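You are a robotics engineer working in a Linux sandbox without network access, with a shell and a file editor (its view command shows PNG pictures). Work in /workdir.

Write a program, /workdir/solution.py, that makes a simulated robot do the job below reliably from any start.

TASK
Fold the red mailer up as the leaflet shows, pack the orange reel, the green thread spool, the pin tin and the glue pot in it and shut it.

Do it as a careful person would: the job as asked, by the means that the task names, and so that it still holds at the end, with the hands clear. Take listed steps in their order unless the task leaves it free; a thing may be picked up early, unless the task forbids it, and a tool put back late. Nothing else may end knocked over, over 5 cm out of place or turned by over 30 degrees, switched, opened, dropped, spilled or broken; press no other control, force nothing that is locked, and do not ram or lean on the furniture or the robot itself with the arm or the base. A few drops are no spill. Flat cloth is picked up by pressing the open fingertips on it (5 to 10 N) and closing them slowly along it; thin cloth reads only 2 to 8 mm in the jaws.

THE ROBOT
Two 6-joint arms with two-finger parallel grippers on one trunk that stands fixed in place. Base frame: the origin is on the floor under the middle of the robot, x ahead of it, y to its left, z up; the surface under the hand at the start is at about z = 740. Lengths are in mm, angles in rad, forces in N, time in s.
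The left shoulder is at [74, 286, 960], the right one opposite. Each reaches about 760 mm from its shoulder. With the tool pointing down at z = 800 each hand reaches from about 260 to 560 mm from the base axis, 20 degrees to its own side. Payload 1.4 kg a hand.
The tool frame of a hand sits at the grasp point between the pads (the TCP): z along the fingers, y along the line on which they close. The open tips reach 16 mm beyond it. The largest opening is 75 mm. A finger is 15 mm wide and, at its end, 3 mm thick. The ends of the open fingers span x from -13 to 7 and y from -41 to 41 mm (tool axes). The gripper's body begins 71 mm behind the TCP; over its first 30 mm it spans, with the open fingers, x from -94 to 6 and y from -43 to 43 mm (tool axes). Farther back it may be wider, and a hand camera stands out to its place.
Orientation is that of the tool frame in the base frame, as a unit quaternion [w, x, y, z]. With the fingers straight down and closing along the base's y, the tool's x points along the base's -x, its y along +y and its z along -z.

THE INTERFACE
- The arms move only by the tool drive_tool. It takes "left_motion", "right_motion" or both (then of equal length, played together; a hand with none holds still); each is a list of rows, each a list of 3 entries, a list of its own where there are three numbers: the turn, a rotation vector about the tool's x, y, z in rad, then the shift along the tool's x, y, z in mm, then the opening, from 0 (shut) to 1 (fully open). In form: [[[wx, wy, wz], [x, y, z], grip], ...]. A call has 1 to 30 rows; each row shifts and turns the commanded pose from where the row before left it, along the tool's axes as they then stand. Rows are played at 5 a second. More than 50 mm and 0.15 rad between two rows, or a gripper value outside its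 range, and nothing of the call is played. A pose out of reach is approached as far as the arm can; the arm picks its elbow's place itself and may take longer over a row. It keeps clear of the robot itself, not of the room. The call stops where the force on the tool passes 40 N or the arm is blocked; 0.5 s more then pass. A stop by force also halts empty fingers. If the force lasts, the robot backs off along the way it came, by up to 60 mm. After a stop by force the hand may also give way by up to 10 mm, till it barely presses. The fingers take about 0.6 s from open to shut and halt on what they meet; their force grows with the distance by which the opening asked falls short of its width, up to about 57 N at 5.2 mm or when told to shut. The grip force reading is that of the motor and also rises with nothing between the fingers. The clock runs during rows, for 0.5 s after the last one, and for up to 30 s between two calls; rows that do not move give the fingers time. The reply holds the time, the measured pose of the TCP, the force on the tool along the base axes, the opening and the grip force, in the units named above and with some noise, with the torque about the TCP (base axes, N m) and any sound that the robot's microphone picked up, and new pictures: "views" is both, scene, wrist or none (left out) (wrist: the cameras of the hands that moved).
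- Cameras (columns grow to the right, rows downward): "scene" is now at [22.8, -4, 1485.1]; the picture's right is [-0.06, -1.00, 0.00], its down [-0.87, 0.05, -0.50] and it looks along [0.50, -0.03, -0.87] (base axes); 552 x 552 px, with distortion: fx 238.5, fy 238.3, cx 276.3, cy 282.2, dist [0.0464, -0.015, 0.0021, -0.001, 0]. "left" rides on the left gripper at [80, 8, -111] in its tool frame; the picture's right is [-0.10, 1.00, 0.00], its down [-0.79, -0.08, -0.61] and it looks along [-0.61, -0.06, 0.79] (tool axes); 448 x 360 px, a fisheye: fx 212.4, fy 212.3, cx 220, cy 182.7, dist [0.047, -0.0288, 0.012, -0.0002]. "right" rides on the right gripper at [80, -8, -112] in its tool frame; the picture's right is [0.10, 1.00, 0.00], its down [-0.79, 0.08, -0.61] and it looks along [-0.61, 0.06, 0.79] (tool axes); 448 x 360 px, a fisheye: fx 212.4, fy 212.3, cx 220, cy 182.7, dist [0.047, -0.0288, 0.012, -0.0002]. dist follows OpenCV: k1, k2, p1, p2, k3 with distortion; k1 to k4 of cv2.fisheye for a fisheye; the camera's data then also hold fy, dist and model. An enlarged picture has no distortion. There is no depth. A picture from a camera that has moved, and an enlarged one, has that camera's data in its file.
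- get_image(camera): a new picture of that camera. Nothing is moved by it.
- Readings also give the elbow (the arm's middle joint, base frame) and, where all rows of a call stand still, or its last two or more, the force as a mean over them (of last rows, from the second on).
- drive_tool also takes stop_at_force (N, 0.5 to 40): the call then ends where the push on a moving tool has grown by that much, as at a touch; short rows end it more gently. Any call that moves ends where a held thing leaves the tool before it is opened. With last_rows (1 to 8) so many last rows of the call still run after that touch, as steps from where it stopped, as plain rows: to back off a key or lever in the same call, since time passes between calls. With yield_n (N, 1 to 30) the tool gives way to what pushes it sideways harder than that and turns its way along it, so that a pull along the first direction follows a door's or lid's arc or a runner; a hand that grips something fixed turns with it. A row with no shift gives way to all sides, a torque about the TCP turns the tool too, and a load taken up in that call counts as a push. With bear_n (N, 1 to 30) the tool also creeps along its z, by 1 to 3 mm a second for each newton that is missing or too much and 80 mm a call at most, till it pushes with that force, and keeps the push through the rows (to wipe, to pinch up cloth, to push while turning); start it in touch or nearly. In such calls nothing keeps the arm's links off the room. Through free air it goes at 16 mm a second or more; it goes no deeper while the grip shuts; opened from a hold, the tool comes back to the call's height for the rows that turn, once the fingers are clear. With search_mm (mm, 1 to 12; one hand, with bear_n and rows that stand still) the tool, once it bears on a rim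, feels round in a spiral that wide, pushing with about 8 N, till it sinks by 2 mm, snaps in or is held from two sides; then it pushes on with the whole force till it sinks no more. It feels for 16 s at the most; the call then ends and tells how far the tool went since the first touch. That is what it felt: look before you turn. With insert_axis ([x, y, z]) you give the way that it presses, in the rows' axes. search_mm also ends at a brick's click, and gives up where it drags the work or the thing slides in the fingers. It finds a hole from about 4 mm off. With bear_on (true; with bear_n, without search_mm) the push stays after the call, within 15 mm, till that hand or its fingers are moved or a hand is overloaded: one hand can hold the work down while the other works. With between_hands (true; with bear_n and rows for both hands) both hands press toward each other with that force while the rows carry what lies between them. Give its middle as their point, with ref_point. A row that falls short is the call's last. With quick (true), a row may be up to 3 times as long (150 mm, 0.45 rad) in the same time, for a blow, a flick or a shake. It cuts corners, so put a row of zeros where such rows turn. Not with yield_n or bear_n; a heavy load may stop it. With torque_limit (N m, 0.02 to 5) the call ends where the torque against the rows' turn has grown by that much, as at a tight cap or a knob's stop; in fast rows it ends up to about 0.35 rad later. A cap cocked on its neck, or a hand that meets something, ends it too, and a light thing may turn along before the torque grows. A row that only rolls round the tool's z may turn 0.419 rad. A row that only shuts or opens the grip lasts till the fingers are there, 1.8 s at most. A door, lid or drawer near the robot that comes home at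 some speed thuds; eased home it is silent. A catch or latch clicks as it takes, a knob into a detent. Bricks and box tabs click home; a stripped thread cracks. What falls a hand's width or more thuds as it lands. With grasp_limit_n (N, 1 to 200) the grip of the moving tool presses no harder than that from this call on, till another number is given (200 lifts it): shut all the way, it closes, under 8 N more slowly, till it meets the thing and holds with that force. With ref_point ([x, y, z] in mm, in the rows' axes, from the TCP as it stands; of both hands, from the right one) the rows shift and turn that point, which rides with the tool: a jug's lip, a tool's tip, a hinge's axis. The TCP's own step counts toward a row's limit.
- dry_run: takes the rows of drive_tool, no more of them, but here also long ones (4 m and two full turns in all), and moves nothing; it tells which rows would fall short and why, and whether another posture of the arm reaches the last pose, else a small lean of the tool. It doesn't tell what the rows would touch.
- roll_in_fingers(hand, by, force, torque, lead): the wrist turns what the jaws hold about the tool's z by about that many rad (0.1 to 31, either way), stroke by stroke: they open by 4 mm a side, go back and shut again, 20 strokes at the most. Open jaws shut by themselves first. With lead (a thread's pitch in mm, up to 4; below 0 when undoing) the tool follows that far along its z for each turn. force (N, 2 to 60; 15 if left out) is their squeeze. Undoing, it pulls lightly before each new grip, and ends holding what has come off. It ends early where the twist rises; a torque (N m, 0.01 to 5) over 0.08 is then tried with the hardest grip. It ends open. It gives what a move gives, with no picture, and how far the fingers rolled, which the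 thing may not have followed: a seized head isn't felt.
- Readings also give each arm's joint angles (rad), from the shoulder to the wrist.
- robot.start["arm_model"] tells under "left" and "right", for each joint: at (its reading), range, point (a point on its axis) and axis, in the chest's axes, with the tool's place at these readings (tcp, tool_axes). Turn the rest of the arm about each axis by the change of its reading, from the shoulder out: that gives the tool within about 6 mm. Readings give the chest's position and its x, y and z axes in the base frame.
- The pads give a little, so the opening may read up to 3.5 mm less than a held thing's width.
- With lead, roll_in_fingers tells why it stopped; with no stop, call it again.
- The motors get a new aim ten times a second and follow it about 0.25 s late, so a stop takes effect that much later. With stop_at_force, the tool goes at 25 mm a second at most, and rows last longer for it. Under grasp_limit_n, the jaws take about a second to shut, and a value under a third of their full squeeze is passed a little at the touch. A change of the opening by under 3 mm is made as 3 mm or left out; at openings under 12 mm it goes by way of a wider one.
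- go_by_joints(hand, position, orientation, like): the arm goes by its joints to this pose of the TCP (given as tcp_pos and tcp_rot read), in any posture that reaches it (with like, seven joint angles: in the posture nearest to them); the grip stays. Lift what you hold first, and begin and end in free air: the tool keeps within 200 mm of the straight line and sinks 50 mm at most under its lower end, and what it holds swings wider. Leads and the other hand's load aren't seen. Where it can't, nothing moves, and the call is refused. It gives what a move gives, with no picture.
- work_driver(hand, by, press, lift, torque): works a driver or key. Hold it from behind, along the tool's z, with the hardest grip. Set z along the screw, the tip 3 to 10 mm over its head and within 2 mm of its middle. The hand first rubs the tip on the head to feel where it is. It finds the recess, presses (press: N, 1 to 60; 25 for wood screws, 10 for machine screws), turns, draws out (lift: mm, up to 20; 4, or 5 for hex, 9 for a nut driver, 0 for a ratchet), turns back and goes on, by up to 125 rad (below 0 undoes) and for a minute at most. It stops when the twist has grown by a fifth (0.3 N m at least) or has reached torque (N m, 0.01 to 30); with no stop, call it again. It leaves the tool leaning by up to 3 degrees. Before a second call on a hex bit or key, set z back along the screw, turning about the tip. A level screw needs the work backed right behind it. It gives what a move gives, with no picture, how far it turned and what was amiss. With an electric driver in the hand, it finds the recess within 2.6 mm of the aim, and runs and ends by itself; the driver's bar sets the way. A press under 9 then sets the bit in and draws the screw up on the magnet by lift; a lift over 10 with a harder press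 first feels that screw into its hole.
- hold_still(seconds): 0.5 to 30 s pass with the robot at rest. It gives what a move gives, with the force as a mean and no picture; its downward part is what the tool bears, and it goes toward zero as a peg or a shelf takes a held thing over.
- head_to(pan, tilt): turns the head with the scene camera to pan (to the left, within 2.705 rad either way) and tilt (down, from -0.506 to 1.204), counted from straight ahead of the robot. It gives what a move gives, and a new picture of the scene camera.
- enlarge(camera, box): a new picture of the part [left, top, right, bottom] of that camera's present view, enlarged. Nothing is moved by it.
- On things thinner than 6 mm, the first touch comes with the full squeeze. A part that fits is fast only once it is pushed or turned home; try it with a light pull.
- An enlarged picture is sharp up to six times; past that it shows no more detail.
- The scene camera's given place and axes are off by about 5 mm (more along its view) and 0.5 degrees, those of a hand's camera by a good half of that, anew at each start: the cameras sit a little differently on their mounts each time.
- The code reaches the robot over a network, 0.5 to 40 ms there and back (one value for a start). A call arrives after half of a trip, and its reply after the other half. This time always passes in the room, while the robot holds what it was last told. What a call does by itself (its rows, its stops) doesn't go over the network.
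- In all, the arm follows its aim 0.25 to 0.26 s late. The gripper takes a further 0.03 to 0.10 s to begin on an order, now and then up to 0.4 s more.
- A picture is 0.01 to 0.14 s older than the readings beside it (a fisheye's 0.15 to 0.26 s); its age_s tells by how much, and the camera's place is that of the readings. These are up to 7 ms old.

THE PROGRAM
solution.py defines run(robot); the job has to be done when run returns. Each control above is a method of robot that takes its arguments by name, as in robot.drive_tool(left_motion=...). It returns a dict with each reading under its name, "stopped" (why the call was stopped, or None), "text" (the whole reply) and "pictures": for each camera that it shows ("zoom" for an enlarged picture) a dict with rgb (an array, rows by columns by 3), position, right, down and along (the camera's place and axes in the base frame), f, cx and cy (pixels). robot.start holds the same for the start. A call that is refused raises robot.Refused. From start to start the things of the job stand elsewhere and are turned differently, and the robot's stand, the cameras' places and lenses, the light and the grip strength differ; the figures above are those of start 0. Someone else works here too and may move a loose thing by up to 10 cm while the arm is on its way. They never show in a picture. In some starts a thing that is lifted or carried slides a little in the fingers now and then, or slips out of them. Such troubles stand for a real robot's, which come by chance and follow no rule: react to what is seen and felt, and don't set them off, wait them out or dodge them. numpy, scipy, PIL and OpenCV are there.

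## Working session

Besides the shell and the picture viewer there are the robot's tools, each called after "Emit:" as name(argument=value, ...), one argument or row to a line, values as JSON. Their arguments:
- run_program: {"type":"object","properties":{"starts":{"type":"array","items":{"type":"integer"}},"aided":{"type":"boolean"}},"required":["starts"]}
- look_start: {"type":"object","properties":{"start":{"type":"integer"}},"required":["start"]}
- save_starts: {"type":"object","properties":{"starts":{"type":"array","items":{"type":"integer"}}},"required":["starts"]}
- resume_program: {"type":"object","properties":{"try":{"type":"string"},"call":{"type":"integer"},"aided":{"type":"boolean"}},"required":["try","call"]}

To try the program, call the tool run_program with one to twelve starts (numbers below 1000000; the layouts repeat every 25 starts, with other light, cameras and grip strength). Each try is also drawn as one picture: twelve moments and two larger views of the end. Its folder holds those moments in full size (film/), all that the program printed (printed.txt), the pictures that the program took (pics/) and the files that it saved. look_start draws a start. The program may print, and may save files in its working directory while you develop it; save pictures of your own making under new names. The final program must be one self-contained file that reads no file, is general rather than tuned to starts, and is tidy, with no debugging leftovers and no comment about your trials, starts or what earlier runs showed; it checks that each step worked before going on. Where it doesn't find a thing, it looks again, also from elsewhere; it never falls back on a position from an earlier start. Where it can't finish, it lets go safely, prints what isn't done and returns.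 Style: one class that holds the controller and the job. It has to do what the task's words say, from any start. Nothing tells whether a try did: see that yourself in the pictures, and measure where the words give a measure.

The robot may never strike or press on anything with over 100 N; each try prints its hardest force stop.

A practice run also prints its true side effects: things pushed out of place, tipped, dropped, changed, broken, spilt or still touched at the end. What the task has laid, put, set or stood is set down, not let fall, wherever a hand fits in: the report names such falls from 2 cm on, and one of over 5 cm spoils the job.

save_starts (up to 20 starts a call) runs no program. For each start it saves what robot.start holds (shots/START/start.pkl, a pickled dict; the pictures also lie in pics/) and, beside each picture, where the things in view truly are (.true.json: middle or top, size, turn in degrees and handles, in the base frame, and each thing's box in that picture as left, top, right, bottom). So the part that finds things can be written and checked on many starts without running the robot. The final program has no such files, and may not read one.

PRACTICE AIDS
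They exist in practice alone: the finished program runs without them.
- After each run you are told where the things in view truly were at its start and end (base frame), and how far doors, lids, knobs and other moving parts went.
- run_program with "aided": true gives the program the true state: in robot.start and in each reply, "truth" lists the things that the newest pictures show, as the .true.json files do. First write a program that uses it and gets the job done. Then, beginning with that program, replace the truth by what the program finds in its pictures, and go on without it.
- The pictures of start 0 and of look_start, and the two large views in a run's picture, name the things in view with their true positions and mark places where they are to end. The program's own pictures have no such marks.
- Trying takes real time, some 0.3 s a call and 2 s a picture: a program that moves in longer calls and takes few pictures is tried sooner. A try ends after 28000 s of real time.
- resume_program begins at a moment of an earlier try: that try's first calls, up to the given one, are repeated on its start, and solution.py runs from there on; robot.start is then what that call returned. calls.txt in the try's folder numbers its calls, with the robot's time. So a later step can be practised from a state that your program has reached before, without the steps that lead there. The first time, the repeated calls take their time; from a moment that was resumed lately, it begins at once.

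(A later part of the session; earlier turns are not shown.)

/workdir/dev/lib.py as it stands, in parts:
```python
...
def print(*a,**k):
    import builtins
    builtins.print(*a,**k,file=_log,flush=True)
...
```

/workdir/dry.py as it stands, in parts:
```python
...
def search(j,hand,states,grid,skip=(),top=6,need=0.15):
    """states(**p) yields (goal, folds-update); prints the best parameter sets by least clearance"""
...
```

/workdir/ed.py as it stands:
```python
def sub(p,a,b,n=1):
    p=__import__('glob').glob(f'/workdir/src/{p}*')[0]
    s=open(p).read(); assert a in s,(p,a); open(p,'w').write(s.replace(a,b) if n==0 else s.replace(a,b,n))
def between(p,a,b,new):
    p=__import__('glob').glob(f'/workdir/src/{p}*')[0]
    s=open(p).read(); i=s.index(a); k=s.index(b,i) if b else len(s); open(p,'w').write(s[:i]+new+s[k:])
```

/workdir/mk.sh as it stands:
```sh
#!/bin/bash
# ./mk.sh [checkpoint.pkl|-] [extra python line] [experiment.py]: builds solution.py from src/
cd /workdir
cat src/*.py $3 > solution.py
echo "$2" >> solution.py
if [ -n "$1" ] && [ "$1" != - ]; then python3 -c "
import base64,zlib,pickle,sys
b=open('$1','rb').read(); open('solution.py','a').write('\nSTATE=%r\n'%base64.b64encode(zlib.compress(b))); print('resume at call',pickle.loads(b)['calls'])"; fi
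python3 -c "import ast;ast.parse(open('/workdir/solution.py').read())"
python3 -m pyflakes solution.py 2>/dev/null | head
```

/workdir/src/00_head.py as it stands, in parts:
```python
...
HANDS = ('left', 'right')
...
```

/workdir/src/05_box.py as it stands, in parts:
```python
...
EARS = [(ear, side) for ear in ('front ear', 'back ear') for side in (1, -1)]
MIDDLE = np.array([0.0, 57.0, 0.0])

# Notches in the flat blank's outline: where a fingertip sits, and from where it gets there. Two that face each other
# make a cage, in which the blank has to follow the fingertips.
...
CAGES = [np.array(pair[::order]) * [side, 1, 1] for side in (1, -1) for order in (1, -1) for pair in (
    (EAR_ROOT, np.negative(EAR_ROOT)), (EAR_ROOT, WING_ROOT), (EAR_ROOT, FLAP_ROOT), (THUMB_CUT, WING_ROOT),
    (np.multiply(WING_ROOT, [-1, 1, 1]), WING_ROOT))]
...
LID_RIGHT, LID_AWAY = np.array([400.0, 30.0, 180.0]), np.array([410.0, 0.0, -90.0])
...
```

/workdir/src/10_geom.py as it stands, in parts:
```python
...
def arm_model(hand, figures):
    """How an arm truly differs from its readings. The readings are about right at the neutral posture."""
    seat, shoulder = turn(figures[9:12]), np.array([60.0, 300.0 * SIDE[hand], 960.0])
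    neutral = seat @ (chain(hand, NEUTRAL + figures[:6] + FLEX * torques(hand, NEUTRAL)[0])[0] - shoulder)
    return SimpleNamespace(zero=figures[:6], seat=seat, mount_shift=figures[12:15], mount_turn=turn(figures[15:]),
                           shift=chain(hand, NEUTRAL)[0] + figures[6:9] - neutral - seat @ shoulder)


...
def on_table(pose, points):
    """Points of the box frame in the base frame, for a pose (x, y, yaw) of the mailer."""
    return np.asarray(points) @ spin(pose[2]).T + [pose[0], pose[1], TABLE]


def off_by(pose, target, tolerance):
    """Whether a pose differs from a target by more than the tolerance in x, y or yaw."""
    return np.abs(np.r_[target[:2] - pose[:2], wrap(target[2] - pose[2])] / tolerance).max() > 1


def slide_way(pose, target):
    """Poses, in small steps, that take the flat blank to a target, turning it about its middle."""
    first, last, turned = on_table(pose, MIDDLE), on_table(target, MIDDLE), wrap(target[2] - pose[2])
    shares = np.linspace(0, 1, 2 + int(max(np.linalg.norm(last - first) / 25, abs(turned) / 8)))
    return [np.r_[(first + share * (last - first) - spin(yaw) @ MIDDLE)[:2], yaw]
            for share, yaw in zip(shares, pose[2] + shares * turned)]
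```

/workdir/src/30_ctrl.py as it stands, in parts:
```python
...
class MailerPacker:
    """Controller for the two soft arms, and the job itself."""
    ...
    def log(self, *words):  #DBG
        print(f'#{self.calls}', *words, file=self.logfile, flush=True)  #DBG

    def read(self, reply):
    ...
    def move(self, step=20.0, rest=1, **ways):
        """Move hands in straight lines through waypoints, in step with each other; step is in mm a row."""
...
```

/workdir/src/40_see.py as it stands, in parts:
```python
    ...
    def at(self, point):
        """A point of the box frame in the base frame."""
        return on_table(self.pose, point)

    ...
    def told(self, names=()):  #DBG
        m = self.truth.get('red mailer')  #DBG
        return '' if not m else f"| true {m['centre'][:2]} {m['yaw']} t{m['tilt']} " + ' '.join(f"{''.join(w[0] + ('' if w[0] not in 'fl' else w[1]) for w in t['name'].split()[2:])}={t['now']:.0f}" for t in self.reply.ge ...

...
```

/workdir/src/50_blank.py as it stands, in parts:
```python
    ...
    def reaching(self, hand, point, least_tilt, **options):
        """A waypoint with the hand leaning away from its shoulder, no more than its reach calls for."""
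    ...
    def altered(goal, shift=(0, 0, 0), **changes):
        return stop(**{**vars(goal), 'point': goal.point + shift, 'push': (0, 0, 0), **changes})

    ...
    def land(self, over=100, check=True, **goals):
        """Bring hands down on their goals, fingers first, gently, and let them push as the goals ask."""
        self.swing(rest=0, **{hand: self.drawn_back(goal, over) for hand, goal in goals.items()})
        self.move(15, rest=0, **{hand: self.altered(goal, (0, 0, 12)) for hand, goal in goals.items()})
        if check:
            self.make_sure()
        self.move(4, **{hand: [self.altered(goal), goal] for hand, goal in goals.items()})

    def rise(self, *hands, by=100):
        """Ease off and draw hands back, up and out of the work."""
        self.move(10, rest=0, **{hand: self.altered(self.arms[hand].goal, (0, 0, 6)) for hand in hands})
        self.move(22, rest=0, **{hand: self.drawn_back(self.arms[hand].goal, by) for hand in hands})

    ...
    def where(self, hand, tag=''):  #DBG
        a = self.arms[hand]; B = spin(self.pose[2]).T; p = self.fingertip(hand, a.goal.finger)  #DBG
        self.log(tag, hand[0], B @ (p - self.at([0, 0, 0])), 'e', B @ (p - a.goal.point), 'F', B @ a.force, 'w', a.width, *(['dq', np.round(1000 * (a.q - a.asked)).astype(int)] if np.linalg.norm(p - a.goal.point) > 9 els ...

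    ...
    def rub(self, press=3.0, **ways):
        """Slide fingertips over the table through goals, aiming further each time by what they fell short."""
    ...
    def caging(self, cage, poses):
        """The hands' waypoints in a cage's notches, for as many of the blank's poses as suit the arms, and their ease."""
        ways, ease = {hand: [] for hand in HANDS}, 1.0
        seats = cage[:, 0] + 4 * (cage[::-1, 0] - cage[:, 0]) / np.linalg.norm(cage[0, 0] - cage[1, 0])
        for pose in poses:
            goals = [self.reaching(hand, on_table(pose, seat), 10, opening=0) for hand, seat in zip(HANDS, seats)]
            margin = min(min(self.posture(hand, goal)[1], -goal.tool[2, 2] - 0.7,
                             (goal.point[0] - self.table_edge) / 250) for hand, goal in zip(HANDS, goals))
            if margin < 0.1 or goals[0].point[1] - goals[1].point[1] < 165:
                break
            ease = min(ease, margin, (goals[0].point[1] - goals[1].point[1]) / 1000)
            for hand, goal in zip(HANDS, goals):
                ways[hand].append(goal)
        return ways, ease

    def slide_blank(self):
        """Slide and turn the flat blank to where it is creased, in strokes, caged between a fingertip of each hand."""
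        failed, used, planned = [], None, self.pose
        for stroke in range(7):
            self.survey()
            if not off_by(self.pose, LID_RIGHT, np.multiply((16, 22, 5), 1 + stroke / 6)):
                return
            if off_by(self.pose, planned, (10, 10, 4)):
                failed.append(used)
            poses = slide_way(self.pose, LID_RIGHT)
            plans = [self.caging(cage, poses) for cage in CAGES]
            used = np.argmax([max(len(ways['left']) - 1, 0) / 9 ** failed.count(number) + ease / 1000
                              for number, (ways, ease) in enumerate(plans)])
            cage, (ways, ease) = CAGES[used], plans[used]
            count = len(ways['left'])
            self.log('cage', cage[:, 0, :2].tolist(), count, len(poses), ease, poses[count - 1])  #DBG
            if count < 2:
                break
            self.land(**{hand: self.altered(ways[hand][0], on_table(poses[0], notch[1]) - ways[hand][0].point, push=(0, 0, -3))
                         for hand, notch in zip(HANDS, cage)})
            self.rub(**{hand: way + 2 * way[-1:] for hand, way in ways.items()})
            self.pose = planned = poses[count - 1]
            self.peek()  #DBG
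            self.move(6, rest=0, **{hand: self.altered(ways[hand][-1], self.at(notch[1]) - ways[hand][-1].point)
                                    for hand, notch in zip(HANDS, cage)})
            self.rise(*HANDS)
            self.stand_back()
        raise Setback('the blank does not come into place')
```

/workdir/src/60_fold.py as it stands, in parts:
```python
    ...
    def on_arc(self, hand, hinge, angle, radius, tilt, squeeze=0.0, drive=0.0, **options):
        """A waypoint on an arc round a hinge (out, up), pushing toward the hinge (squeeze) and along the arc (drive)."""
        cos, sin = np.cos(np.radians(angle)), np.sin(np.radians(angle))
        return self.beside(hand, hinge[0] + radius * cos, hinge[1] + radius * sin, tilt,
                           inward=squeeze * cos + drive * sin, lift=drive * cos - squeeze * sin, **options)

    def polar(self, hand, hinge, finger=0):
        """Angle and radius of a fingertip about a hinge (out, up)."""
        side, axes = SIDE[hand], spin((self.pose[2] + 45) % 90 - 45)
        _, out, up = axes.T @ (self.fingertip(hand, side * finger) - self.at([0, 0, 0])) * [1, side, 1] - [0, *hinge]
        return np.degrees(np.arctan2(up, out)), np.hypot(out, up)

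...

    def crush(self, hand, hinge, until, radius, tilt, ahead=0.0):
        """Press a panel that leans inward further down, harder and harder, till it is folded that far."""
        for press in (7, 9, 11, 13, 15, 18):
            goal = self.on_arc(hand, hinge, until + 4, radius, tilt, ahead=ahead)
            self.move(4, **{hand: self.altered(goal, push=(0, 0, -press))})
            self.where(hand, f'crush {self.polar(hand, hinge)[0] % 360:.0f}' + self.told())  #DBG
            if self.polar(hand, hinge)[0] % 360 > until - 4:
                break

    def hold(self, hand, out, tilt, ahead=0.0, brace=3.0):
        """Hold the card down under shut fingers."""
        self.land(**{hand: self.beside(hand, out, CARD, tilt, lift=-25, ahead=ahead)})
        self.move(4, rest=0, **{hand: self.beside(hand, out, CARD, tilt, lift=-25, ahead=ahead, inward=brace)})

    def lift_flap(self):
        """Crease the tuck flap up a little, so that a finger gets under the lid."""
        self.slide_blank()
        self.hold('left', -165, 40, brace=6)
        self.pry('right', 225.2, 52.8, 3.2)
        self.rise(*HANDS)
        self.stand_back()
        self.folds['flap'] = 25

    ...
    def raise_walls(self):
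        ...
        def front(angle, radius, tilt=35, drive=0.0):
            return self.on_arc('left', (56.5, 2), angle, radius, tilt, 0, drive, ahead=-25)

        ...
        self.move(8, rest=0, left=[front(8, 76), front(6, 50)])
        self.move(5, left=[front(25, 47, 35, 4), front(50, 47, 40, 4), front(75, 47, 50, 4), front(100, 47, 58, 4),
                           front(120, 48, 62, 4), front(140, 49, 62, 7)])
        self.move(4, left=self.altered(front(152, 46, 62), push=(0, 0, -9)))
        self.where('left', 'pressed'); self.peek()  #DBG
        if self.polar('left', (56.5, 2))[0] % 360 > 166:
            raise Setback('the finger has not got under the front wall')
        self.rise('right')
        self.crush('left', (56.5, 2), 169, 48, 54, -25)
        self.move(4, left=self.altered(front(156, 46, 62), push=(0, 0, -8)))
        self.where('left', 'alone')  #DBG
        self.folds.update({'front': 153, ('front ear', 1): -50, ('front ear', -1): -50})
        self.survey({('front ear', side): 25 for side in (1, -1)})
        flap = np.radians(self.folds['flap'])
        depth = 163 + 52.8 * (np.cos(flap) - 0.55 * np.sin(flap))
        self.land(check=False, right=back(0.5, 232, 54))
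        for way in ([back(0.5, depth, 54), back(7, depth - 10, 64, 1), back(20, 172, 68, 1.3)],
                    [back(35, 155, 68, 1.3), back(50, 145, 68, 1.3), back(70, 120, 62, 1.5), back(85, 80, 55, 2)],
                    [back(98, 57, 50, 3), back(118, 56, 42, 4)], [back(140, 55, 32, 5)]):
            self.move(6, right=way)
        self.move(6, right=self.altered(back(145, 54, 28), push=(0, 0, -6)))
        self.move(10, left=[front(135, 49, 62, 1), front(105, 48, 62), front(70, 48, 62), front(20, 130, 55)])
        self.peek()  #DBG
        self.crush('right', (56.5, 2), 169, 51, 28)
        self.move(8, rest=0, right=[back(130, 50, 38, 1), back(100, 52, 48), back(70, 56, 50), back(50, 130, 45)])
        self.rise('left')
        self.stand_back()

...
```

View /workdir/pics/m1.png

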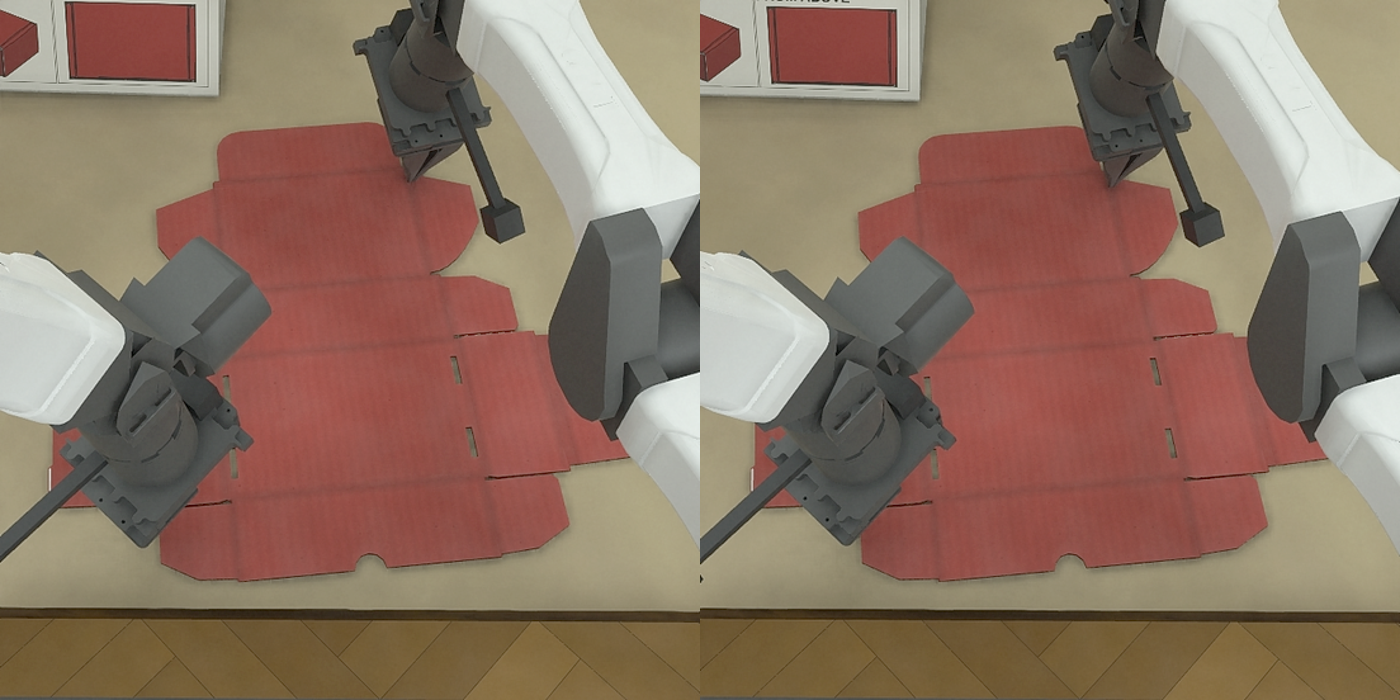

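```bash
cd /workdir && python3 - <<'E'
exec(open('ed.py').read())
sub('50','''        """The hands' waypoints in a cage's notches, for as many of the blank's poses as suit the arms, and their ease."""''',
'''        """The hands' waypoints before and in a cage's notches, for as many poses as suit the arms, and their ease."""''')
sub('50','''        for pose in poses:
            goals = [self.reaching(hand, on_table(pose, seat), 10, opening=0) for hand, seat in zip(HANDS, seats)]
''','''        for pose, places in [(poses[0], cage[:, 1])] + [(pose, seats) for pose in poses]:
            goals = [self.reaching(hand, on_table(pose, place), 10, opening=0) for hand, place in zip(HANDS, places)]
''')
sub('50','''max(len(ways['left']) - 1, 0)''','''max(len(ways['left']) - 2, 0)''')
sub('50','''            count = len(ways['left'])
''','''            count = len(ways['left']) - 1
''')
between('50','''            self.land(**{hand: self.altered(ways[hand][0], on_table''','''            self.pose = planned''','''            self.land(**{hand: self.altered(way[0], push=(0, 0, -3)) for hand, way in ways.items()})
            self.rub(**{hand: way[1:] + 2 * way[-1:] for hand, way in ways.items()})
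''')
between('50','''            self.move(6, rest=0, **{hand: self.altered(ways[hand][-1], self.at''','''            self.rise(*HANDS)''','''            self.move(6, rest=0, **{hand: self.reaching(hand, self.at(notch[1]), 10, opening=0)
                                    for hand, notch in zip(HANDS, cage)})
''')
E
./mk.sh -; cat off.py; grep -h "== cal" runs/0[78]*/log.txt | sed 's/.*true//; s/t0.*//' | sort -u | wc -l; ls shots | head -40 | tr '\n' ' '
```

```text
import glob
exec(''.join(open(f).read() for f in sorted(glob.glob('/workdir/src/*.py'))))
26
0 1 10 11 12 13 14 15 16 17 18 19 2 20 21 22 23 24 3 4 5 6 7 8 9 
```

```bash
cd /workdir && cat > cagesim.py <<'E'
exec(open('off.py').read())
import re
P=set()
for f in glob.glob('runs/0[78]*/log.txt'):
    for l in open(f):
        m=re.search(r'== cal \| true \[(.*?), (.*?)\] (\S+)',l)
        if m: P.add(tuple(round(float(x)) for x in m.groups()))
j=MailerPacker.__new__(MailerPacker); j.arms={h:SimpleNamespace(model=arm_model(h,np.zeros(18))) for h in HANDS}; j.table_edge=225
rng=np.random.default_rng(0)
for p in sorted(P):
  outs=[]
  for k in range(3):
    pose=np.array(p,float)+(k>0)*rng.uniform(-1,1,3)*[70,70,5]; out=[]
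    for stroke in range(7):
        if not off_by(pose,LID_RIGHT,(16,22,5)): break
        poses=slide_way(pose,LID_RIGHT); plans=[j.caging(c,poses) for c in CAGES]
        u=np.argmax([max(len(w['left'])-2,0)+e/1000 for w,e in plans]); n=len(plans[u][0]['left'])-1
        out.append(f'{n}/{len(poses)}')
        if n<2: out.append('STUCK'); break
        pose=poses[n-1]
    outs.append(' '.join(out))
  print(p,' | '.join(outs))
E
python3 cagesim.py
```

```text
(337, -34, -105) 11/11 | 3/11 -1/9 STUCK | 11/11
(373, -74, 115) 10/10 | 9/9 | 4/10 7/7
(386, -66, -84) 14/14 | 6/14 9/9 | 14/14
(395, 3, -121) 9/9 | 8/8 | 9/9
(396, -145, -81) 14/14 | 14/14 | 14/14
(407, 78, -111) 10/10 | 10/10 | 10/10
(417, 49, -95) 12/12 | 12/12 | 12/12
(422, -47, -74) 15/15 | 7/15 9/9 | 7/15 9/9
(422, 54, -94) 12/12 | 13/13 | 13/13
(426, 31, -86) 13/13 | 14/14 | 14/14
(435, 49, -92) 13/13 | 13/13 | 13/13
(436, 106, -90) 13/13 | 10/12 3/3 | 13/13
(436, 107, -90) 13/13 | 12/12 | 13/13
(438, -148, -71) 15/15 | 12/16 5/5 | 15/15
(441, -41, -75) 15/15 | 15/15 | 14/14
(451, -97, -70) 15/15 | 15/15 | 15/15
(452, -166, -95) 12/12 | 13/13 | 12/12
(473, -121, -131) 9/9 | 12/12 | 8/8
(475, -125, 100) 10/12 3/3 | 9/11 3/3 | 10/12 3/3
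(475, -85, 148) 6/6 | 6/6 | 6/6
(475, -39, 80) 12/14 3/3 | 12/14 3/3 | 12/14 3/3
(476, 43, 158) 4/4 | 5/5 | 5/5
(479, -229, -32) 10/20 11/11 | 9/20 12/12 | 11/21 11/11
(485, -96, -94) 12/12 | 12/12 | 12/12
(498, -161, 66) 8/16 9/9 | 9/16 8/8 | 13/15 3/3
(521, 46, 146) 6/6 | 6/6 | 5/5
```

```bash
cd /workdir && grep -h " over|" runs/08[067]*/log.txt | python3 -c "
import sys,re
R=[]
for l in sys.stdin:
    st={k:int(v) for k,v in re.findall(r'(\w+)=(-?\d+)',l)}
    s='r' if re.search(r' r \[',l) else 'le'
    e=re.search(r'\] e \[(.*?)\]',l).group(1).split(); p=re.search(r' [lr] \[(.*?)\]',l).group(1).split()
    R.append((s,st.get('bw'),st.get('frw'),st.get(s+'wt',0),st.get(s+'iw',0),p))
for r in sorted(R):
    if r[0]=='r': print(r)
"
```

```text
Traceback (most recent call last):
  File "<string>", line 9, in <module>
    for r in sorted(R):
             ~~~~~~^^^
TypeError: '<' not supported between instances of 'NoneType' and 'int'
```

```bash
cd /workdir && grep -h " over|" runs/08[067]*/log.txt | python3 -c "
import sys,re
R=[]
for l in sys.stdin:
    st={k:int(v) for k,v in re.findall(r'(\w+)=(-?\d+)',l)}
    s='r' if re.search(r' r \[',l) else 'le'
    e=re.search(r'\] e \[(.*?)\]',l).group(1).split(); p=re.search(r' [lr] \[(.*?)\]',l).group(1).split()
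    R.append((s,st.get('bw',0),st.get('frw',0),st.get(s+'wt',0),st.get(s+'iw',0),' '.join(p)))
for r in sorted(R):
    if r[0]=='r': print(*r)
"; grep -h "back|" runs/087*/log.txt | sed 's/.*bw=\([0-9]*\).* r \[/\1 /' | cut -c1-22 | paste - - 
```

```text
r 87 79 30 81 101.6 -3.1 14.7
r 88 79 39 72 103.4 -4.9 16.7
r 88 90 32 79 101.9 -5.5 14.4
r 88 90 98 11 56.5 -6.1 49.9
r 88 91 11 100 50.9 -7.4 53.3
r 88 91 38 75 100.7 -4.9 14.4
r 88 91 51 60 52.3 -9.5 52.5
r 88 91 91 11 51.7 -6.9 55.2
r 88 91 98 8 53. -9.6 52.4
r 88 92 73 34 52.6 -6.2 54.7
r 89 79 18 91 101.5 -3.1 14.4
r 89 80 75 29 52.8 -6.2 56.4
r 89 89 20 89 98. -2. 15.8
r 89 90 71 39 51.9 -7.8 53.5
r 89 90 92 13 51.8 -10.2 52.7
r 89 90 94 10 52.3 -8.3 53.5
r 89 90 95 12 51.9 -7.8 53.5
r 89 90 97 8 52.4 -10.4 52.3
r 89 90 97 10 52.4 -9.7 51.7
r 89 90 98 10 52. -9.5 52.1
r 89 90 98 10 52.4 -9.2 51.5
r 89 90 99 8 53. -12.9 51.9
r 89 91 18 94 51.9 -6.1 53.5
r 89 91 61 50 52.6 -9.2 52.2
r 89 91 66 47 52.6 -7.8 53.2
r 89 91 70 32 51.3 -4.8 58.8
r 89 91 73 36 52.2 -6.5 54.4
r 89 91 91 11 51.2 -5.8 55.4
r 89 91 95 8 50.9 -8.4 54.8
r 89 91 95 11 51.8 -9.2 54.2
r 89 91 95 14 53.9 -8.5 52.1
r 89 91 96 11 54. -7.5 52.1
r 89 91 96 11 54.3 -9.8 51.
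r 89 91 97 8 54.2 -7.8 52.5
r 89 91 99 9 53.2 -7.3 52.
r 89 91 156 16 47.6 -2.3 63.3
r 90 90 20 95 53.7 -6.3 51.9
r 90 90 70 44 54.4 -7.4 52.9
r 90 90 154 17 92.9 1. 19.9
r 90 91 154 16 99. -1.4 18.9
r 92 91 154 16 95.3 -0.4 20.2
89 100.3  65.3 100.7] 	89 201.7  -2.6  98.8] 
90 99.1 63.9 99.5] e [	90 200.6  -1.8 100.8] 
89 99.9 65.6 99.6] e [	89 199.3  -1.   98. ] 
89 99.6 65.9 99.9] e [	89 198.5  -0.5 101.5] 
89 100.6  65.4  99.4] 	89 200.4  -0.5  99.4] 
89 100.   64.5 100.6] 	89 200.4  -0.5 100.7] 
89 100.4  65.3  99.5] 	89 199.6  -0.9  99.5] 
89 100.8  65.   99.3] 	89 198.5  -0.8  98.7] 
89 100.1  65.5 100.2] 	89 199.6  -1.2  98.8] 
90 99.  65.1 99.7] e [	90 197.5  -0.9  97.2] 
90  99.7  65.3 100.2] 	90 200.6  -3.3  97.7] 
89 100.2  64.9  99.4] 	89 201.4  -2.8  98.8] 
90  99.2  65.3 100.8] 	90 199.3  -1.2 100.1] 
```

```bash
cd /workdir && python3 - <<'E'
exec(open('ed.py').read())
between('60','''    def crush(self''','''    def hold(self''','''    def crush(self, hand, presses, radius, tilt, ahead=0.0):
        """Press a wall that leans inward further down, harder and harder, till it is folded as far as it needs."""
        for press in presses:
            goal = self.on_arc(hand, WALL_HINGE, 173, radius, tilt, ahead=ahead)
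            self.move(4, **{hand: self.altered(goal, push=(0, 0, -press))})
            self.where(hand, f'crush {self.polar(hand, WALL_HINGE)[0] % 360:.0f}' + self.told())  #DBG
            if self.polar(hand, WALL_HINGE)[0] % 360 > 165:
                break

''')
sub('60',"self.crush('left', (56.5, 2), 169, 48, 54, -25)","self.crush('left', (7, 9, 11, 13.5), 48, 54, -25)")
sub('60',"self.crush('right', (56.5, 2), 169, 51, 28)","self.crush('right', (7, 9, 11, 13, 15, 18), 51, 28)")
sub('60',"(56.5, 2)","WALL_HINGE",0)
sub('05',"MIDDLE = np.array([0.0, 57.0, 0.0])\n","MIDDLE = np.array([0.0, 57.0, 0.0])\nWALL_HINGE = 56.5, 2\n")
E
./mk.sh -
```

```text
(no output)
```

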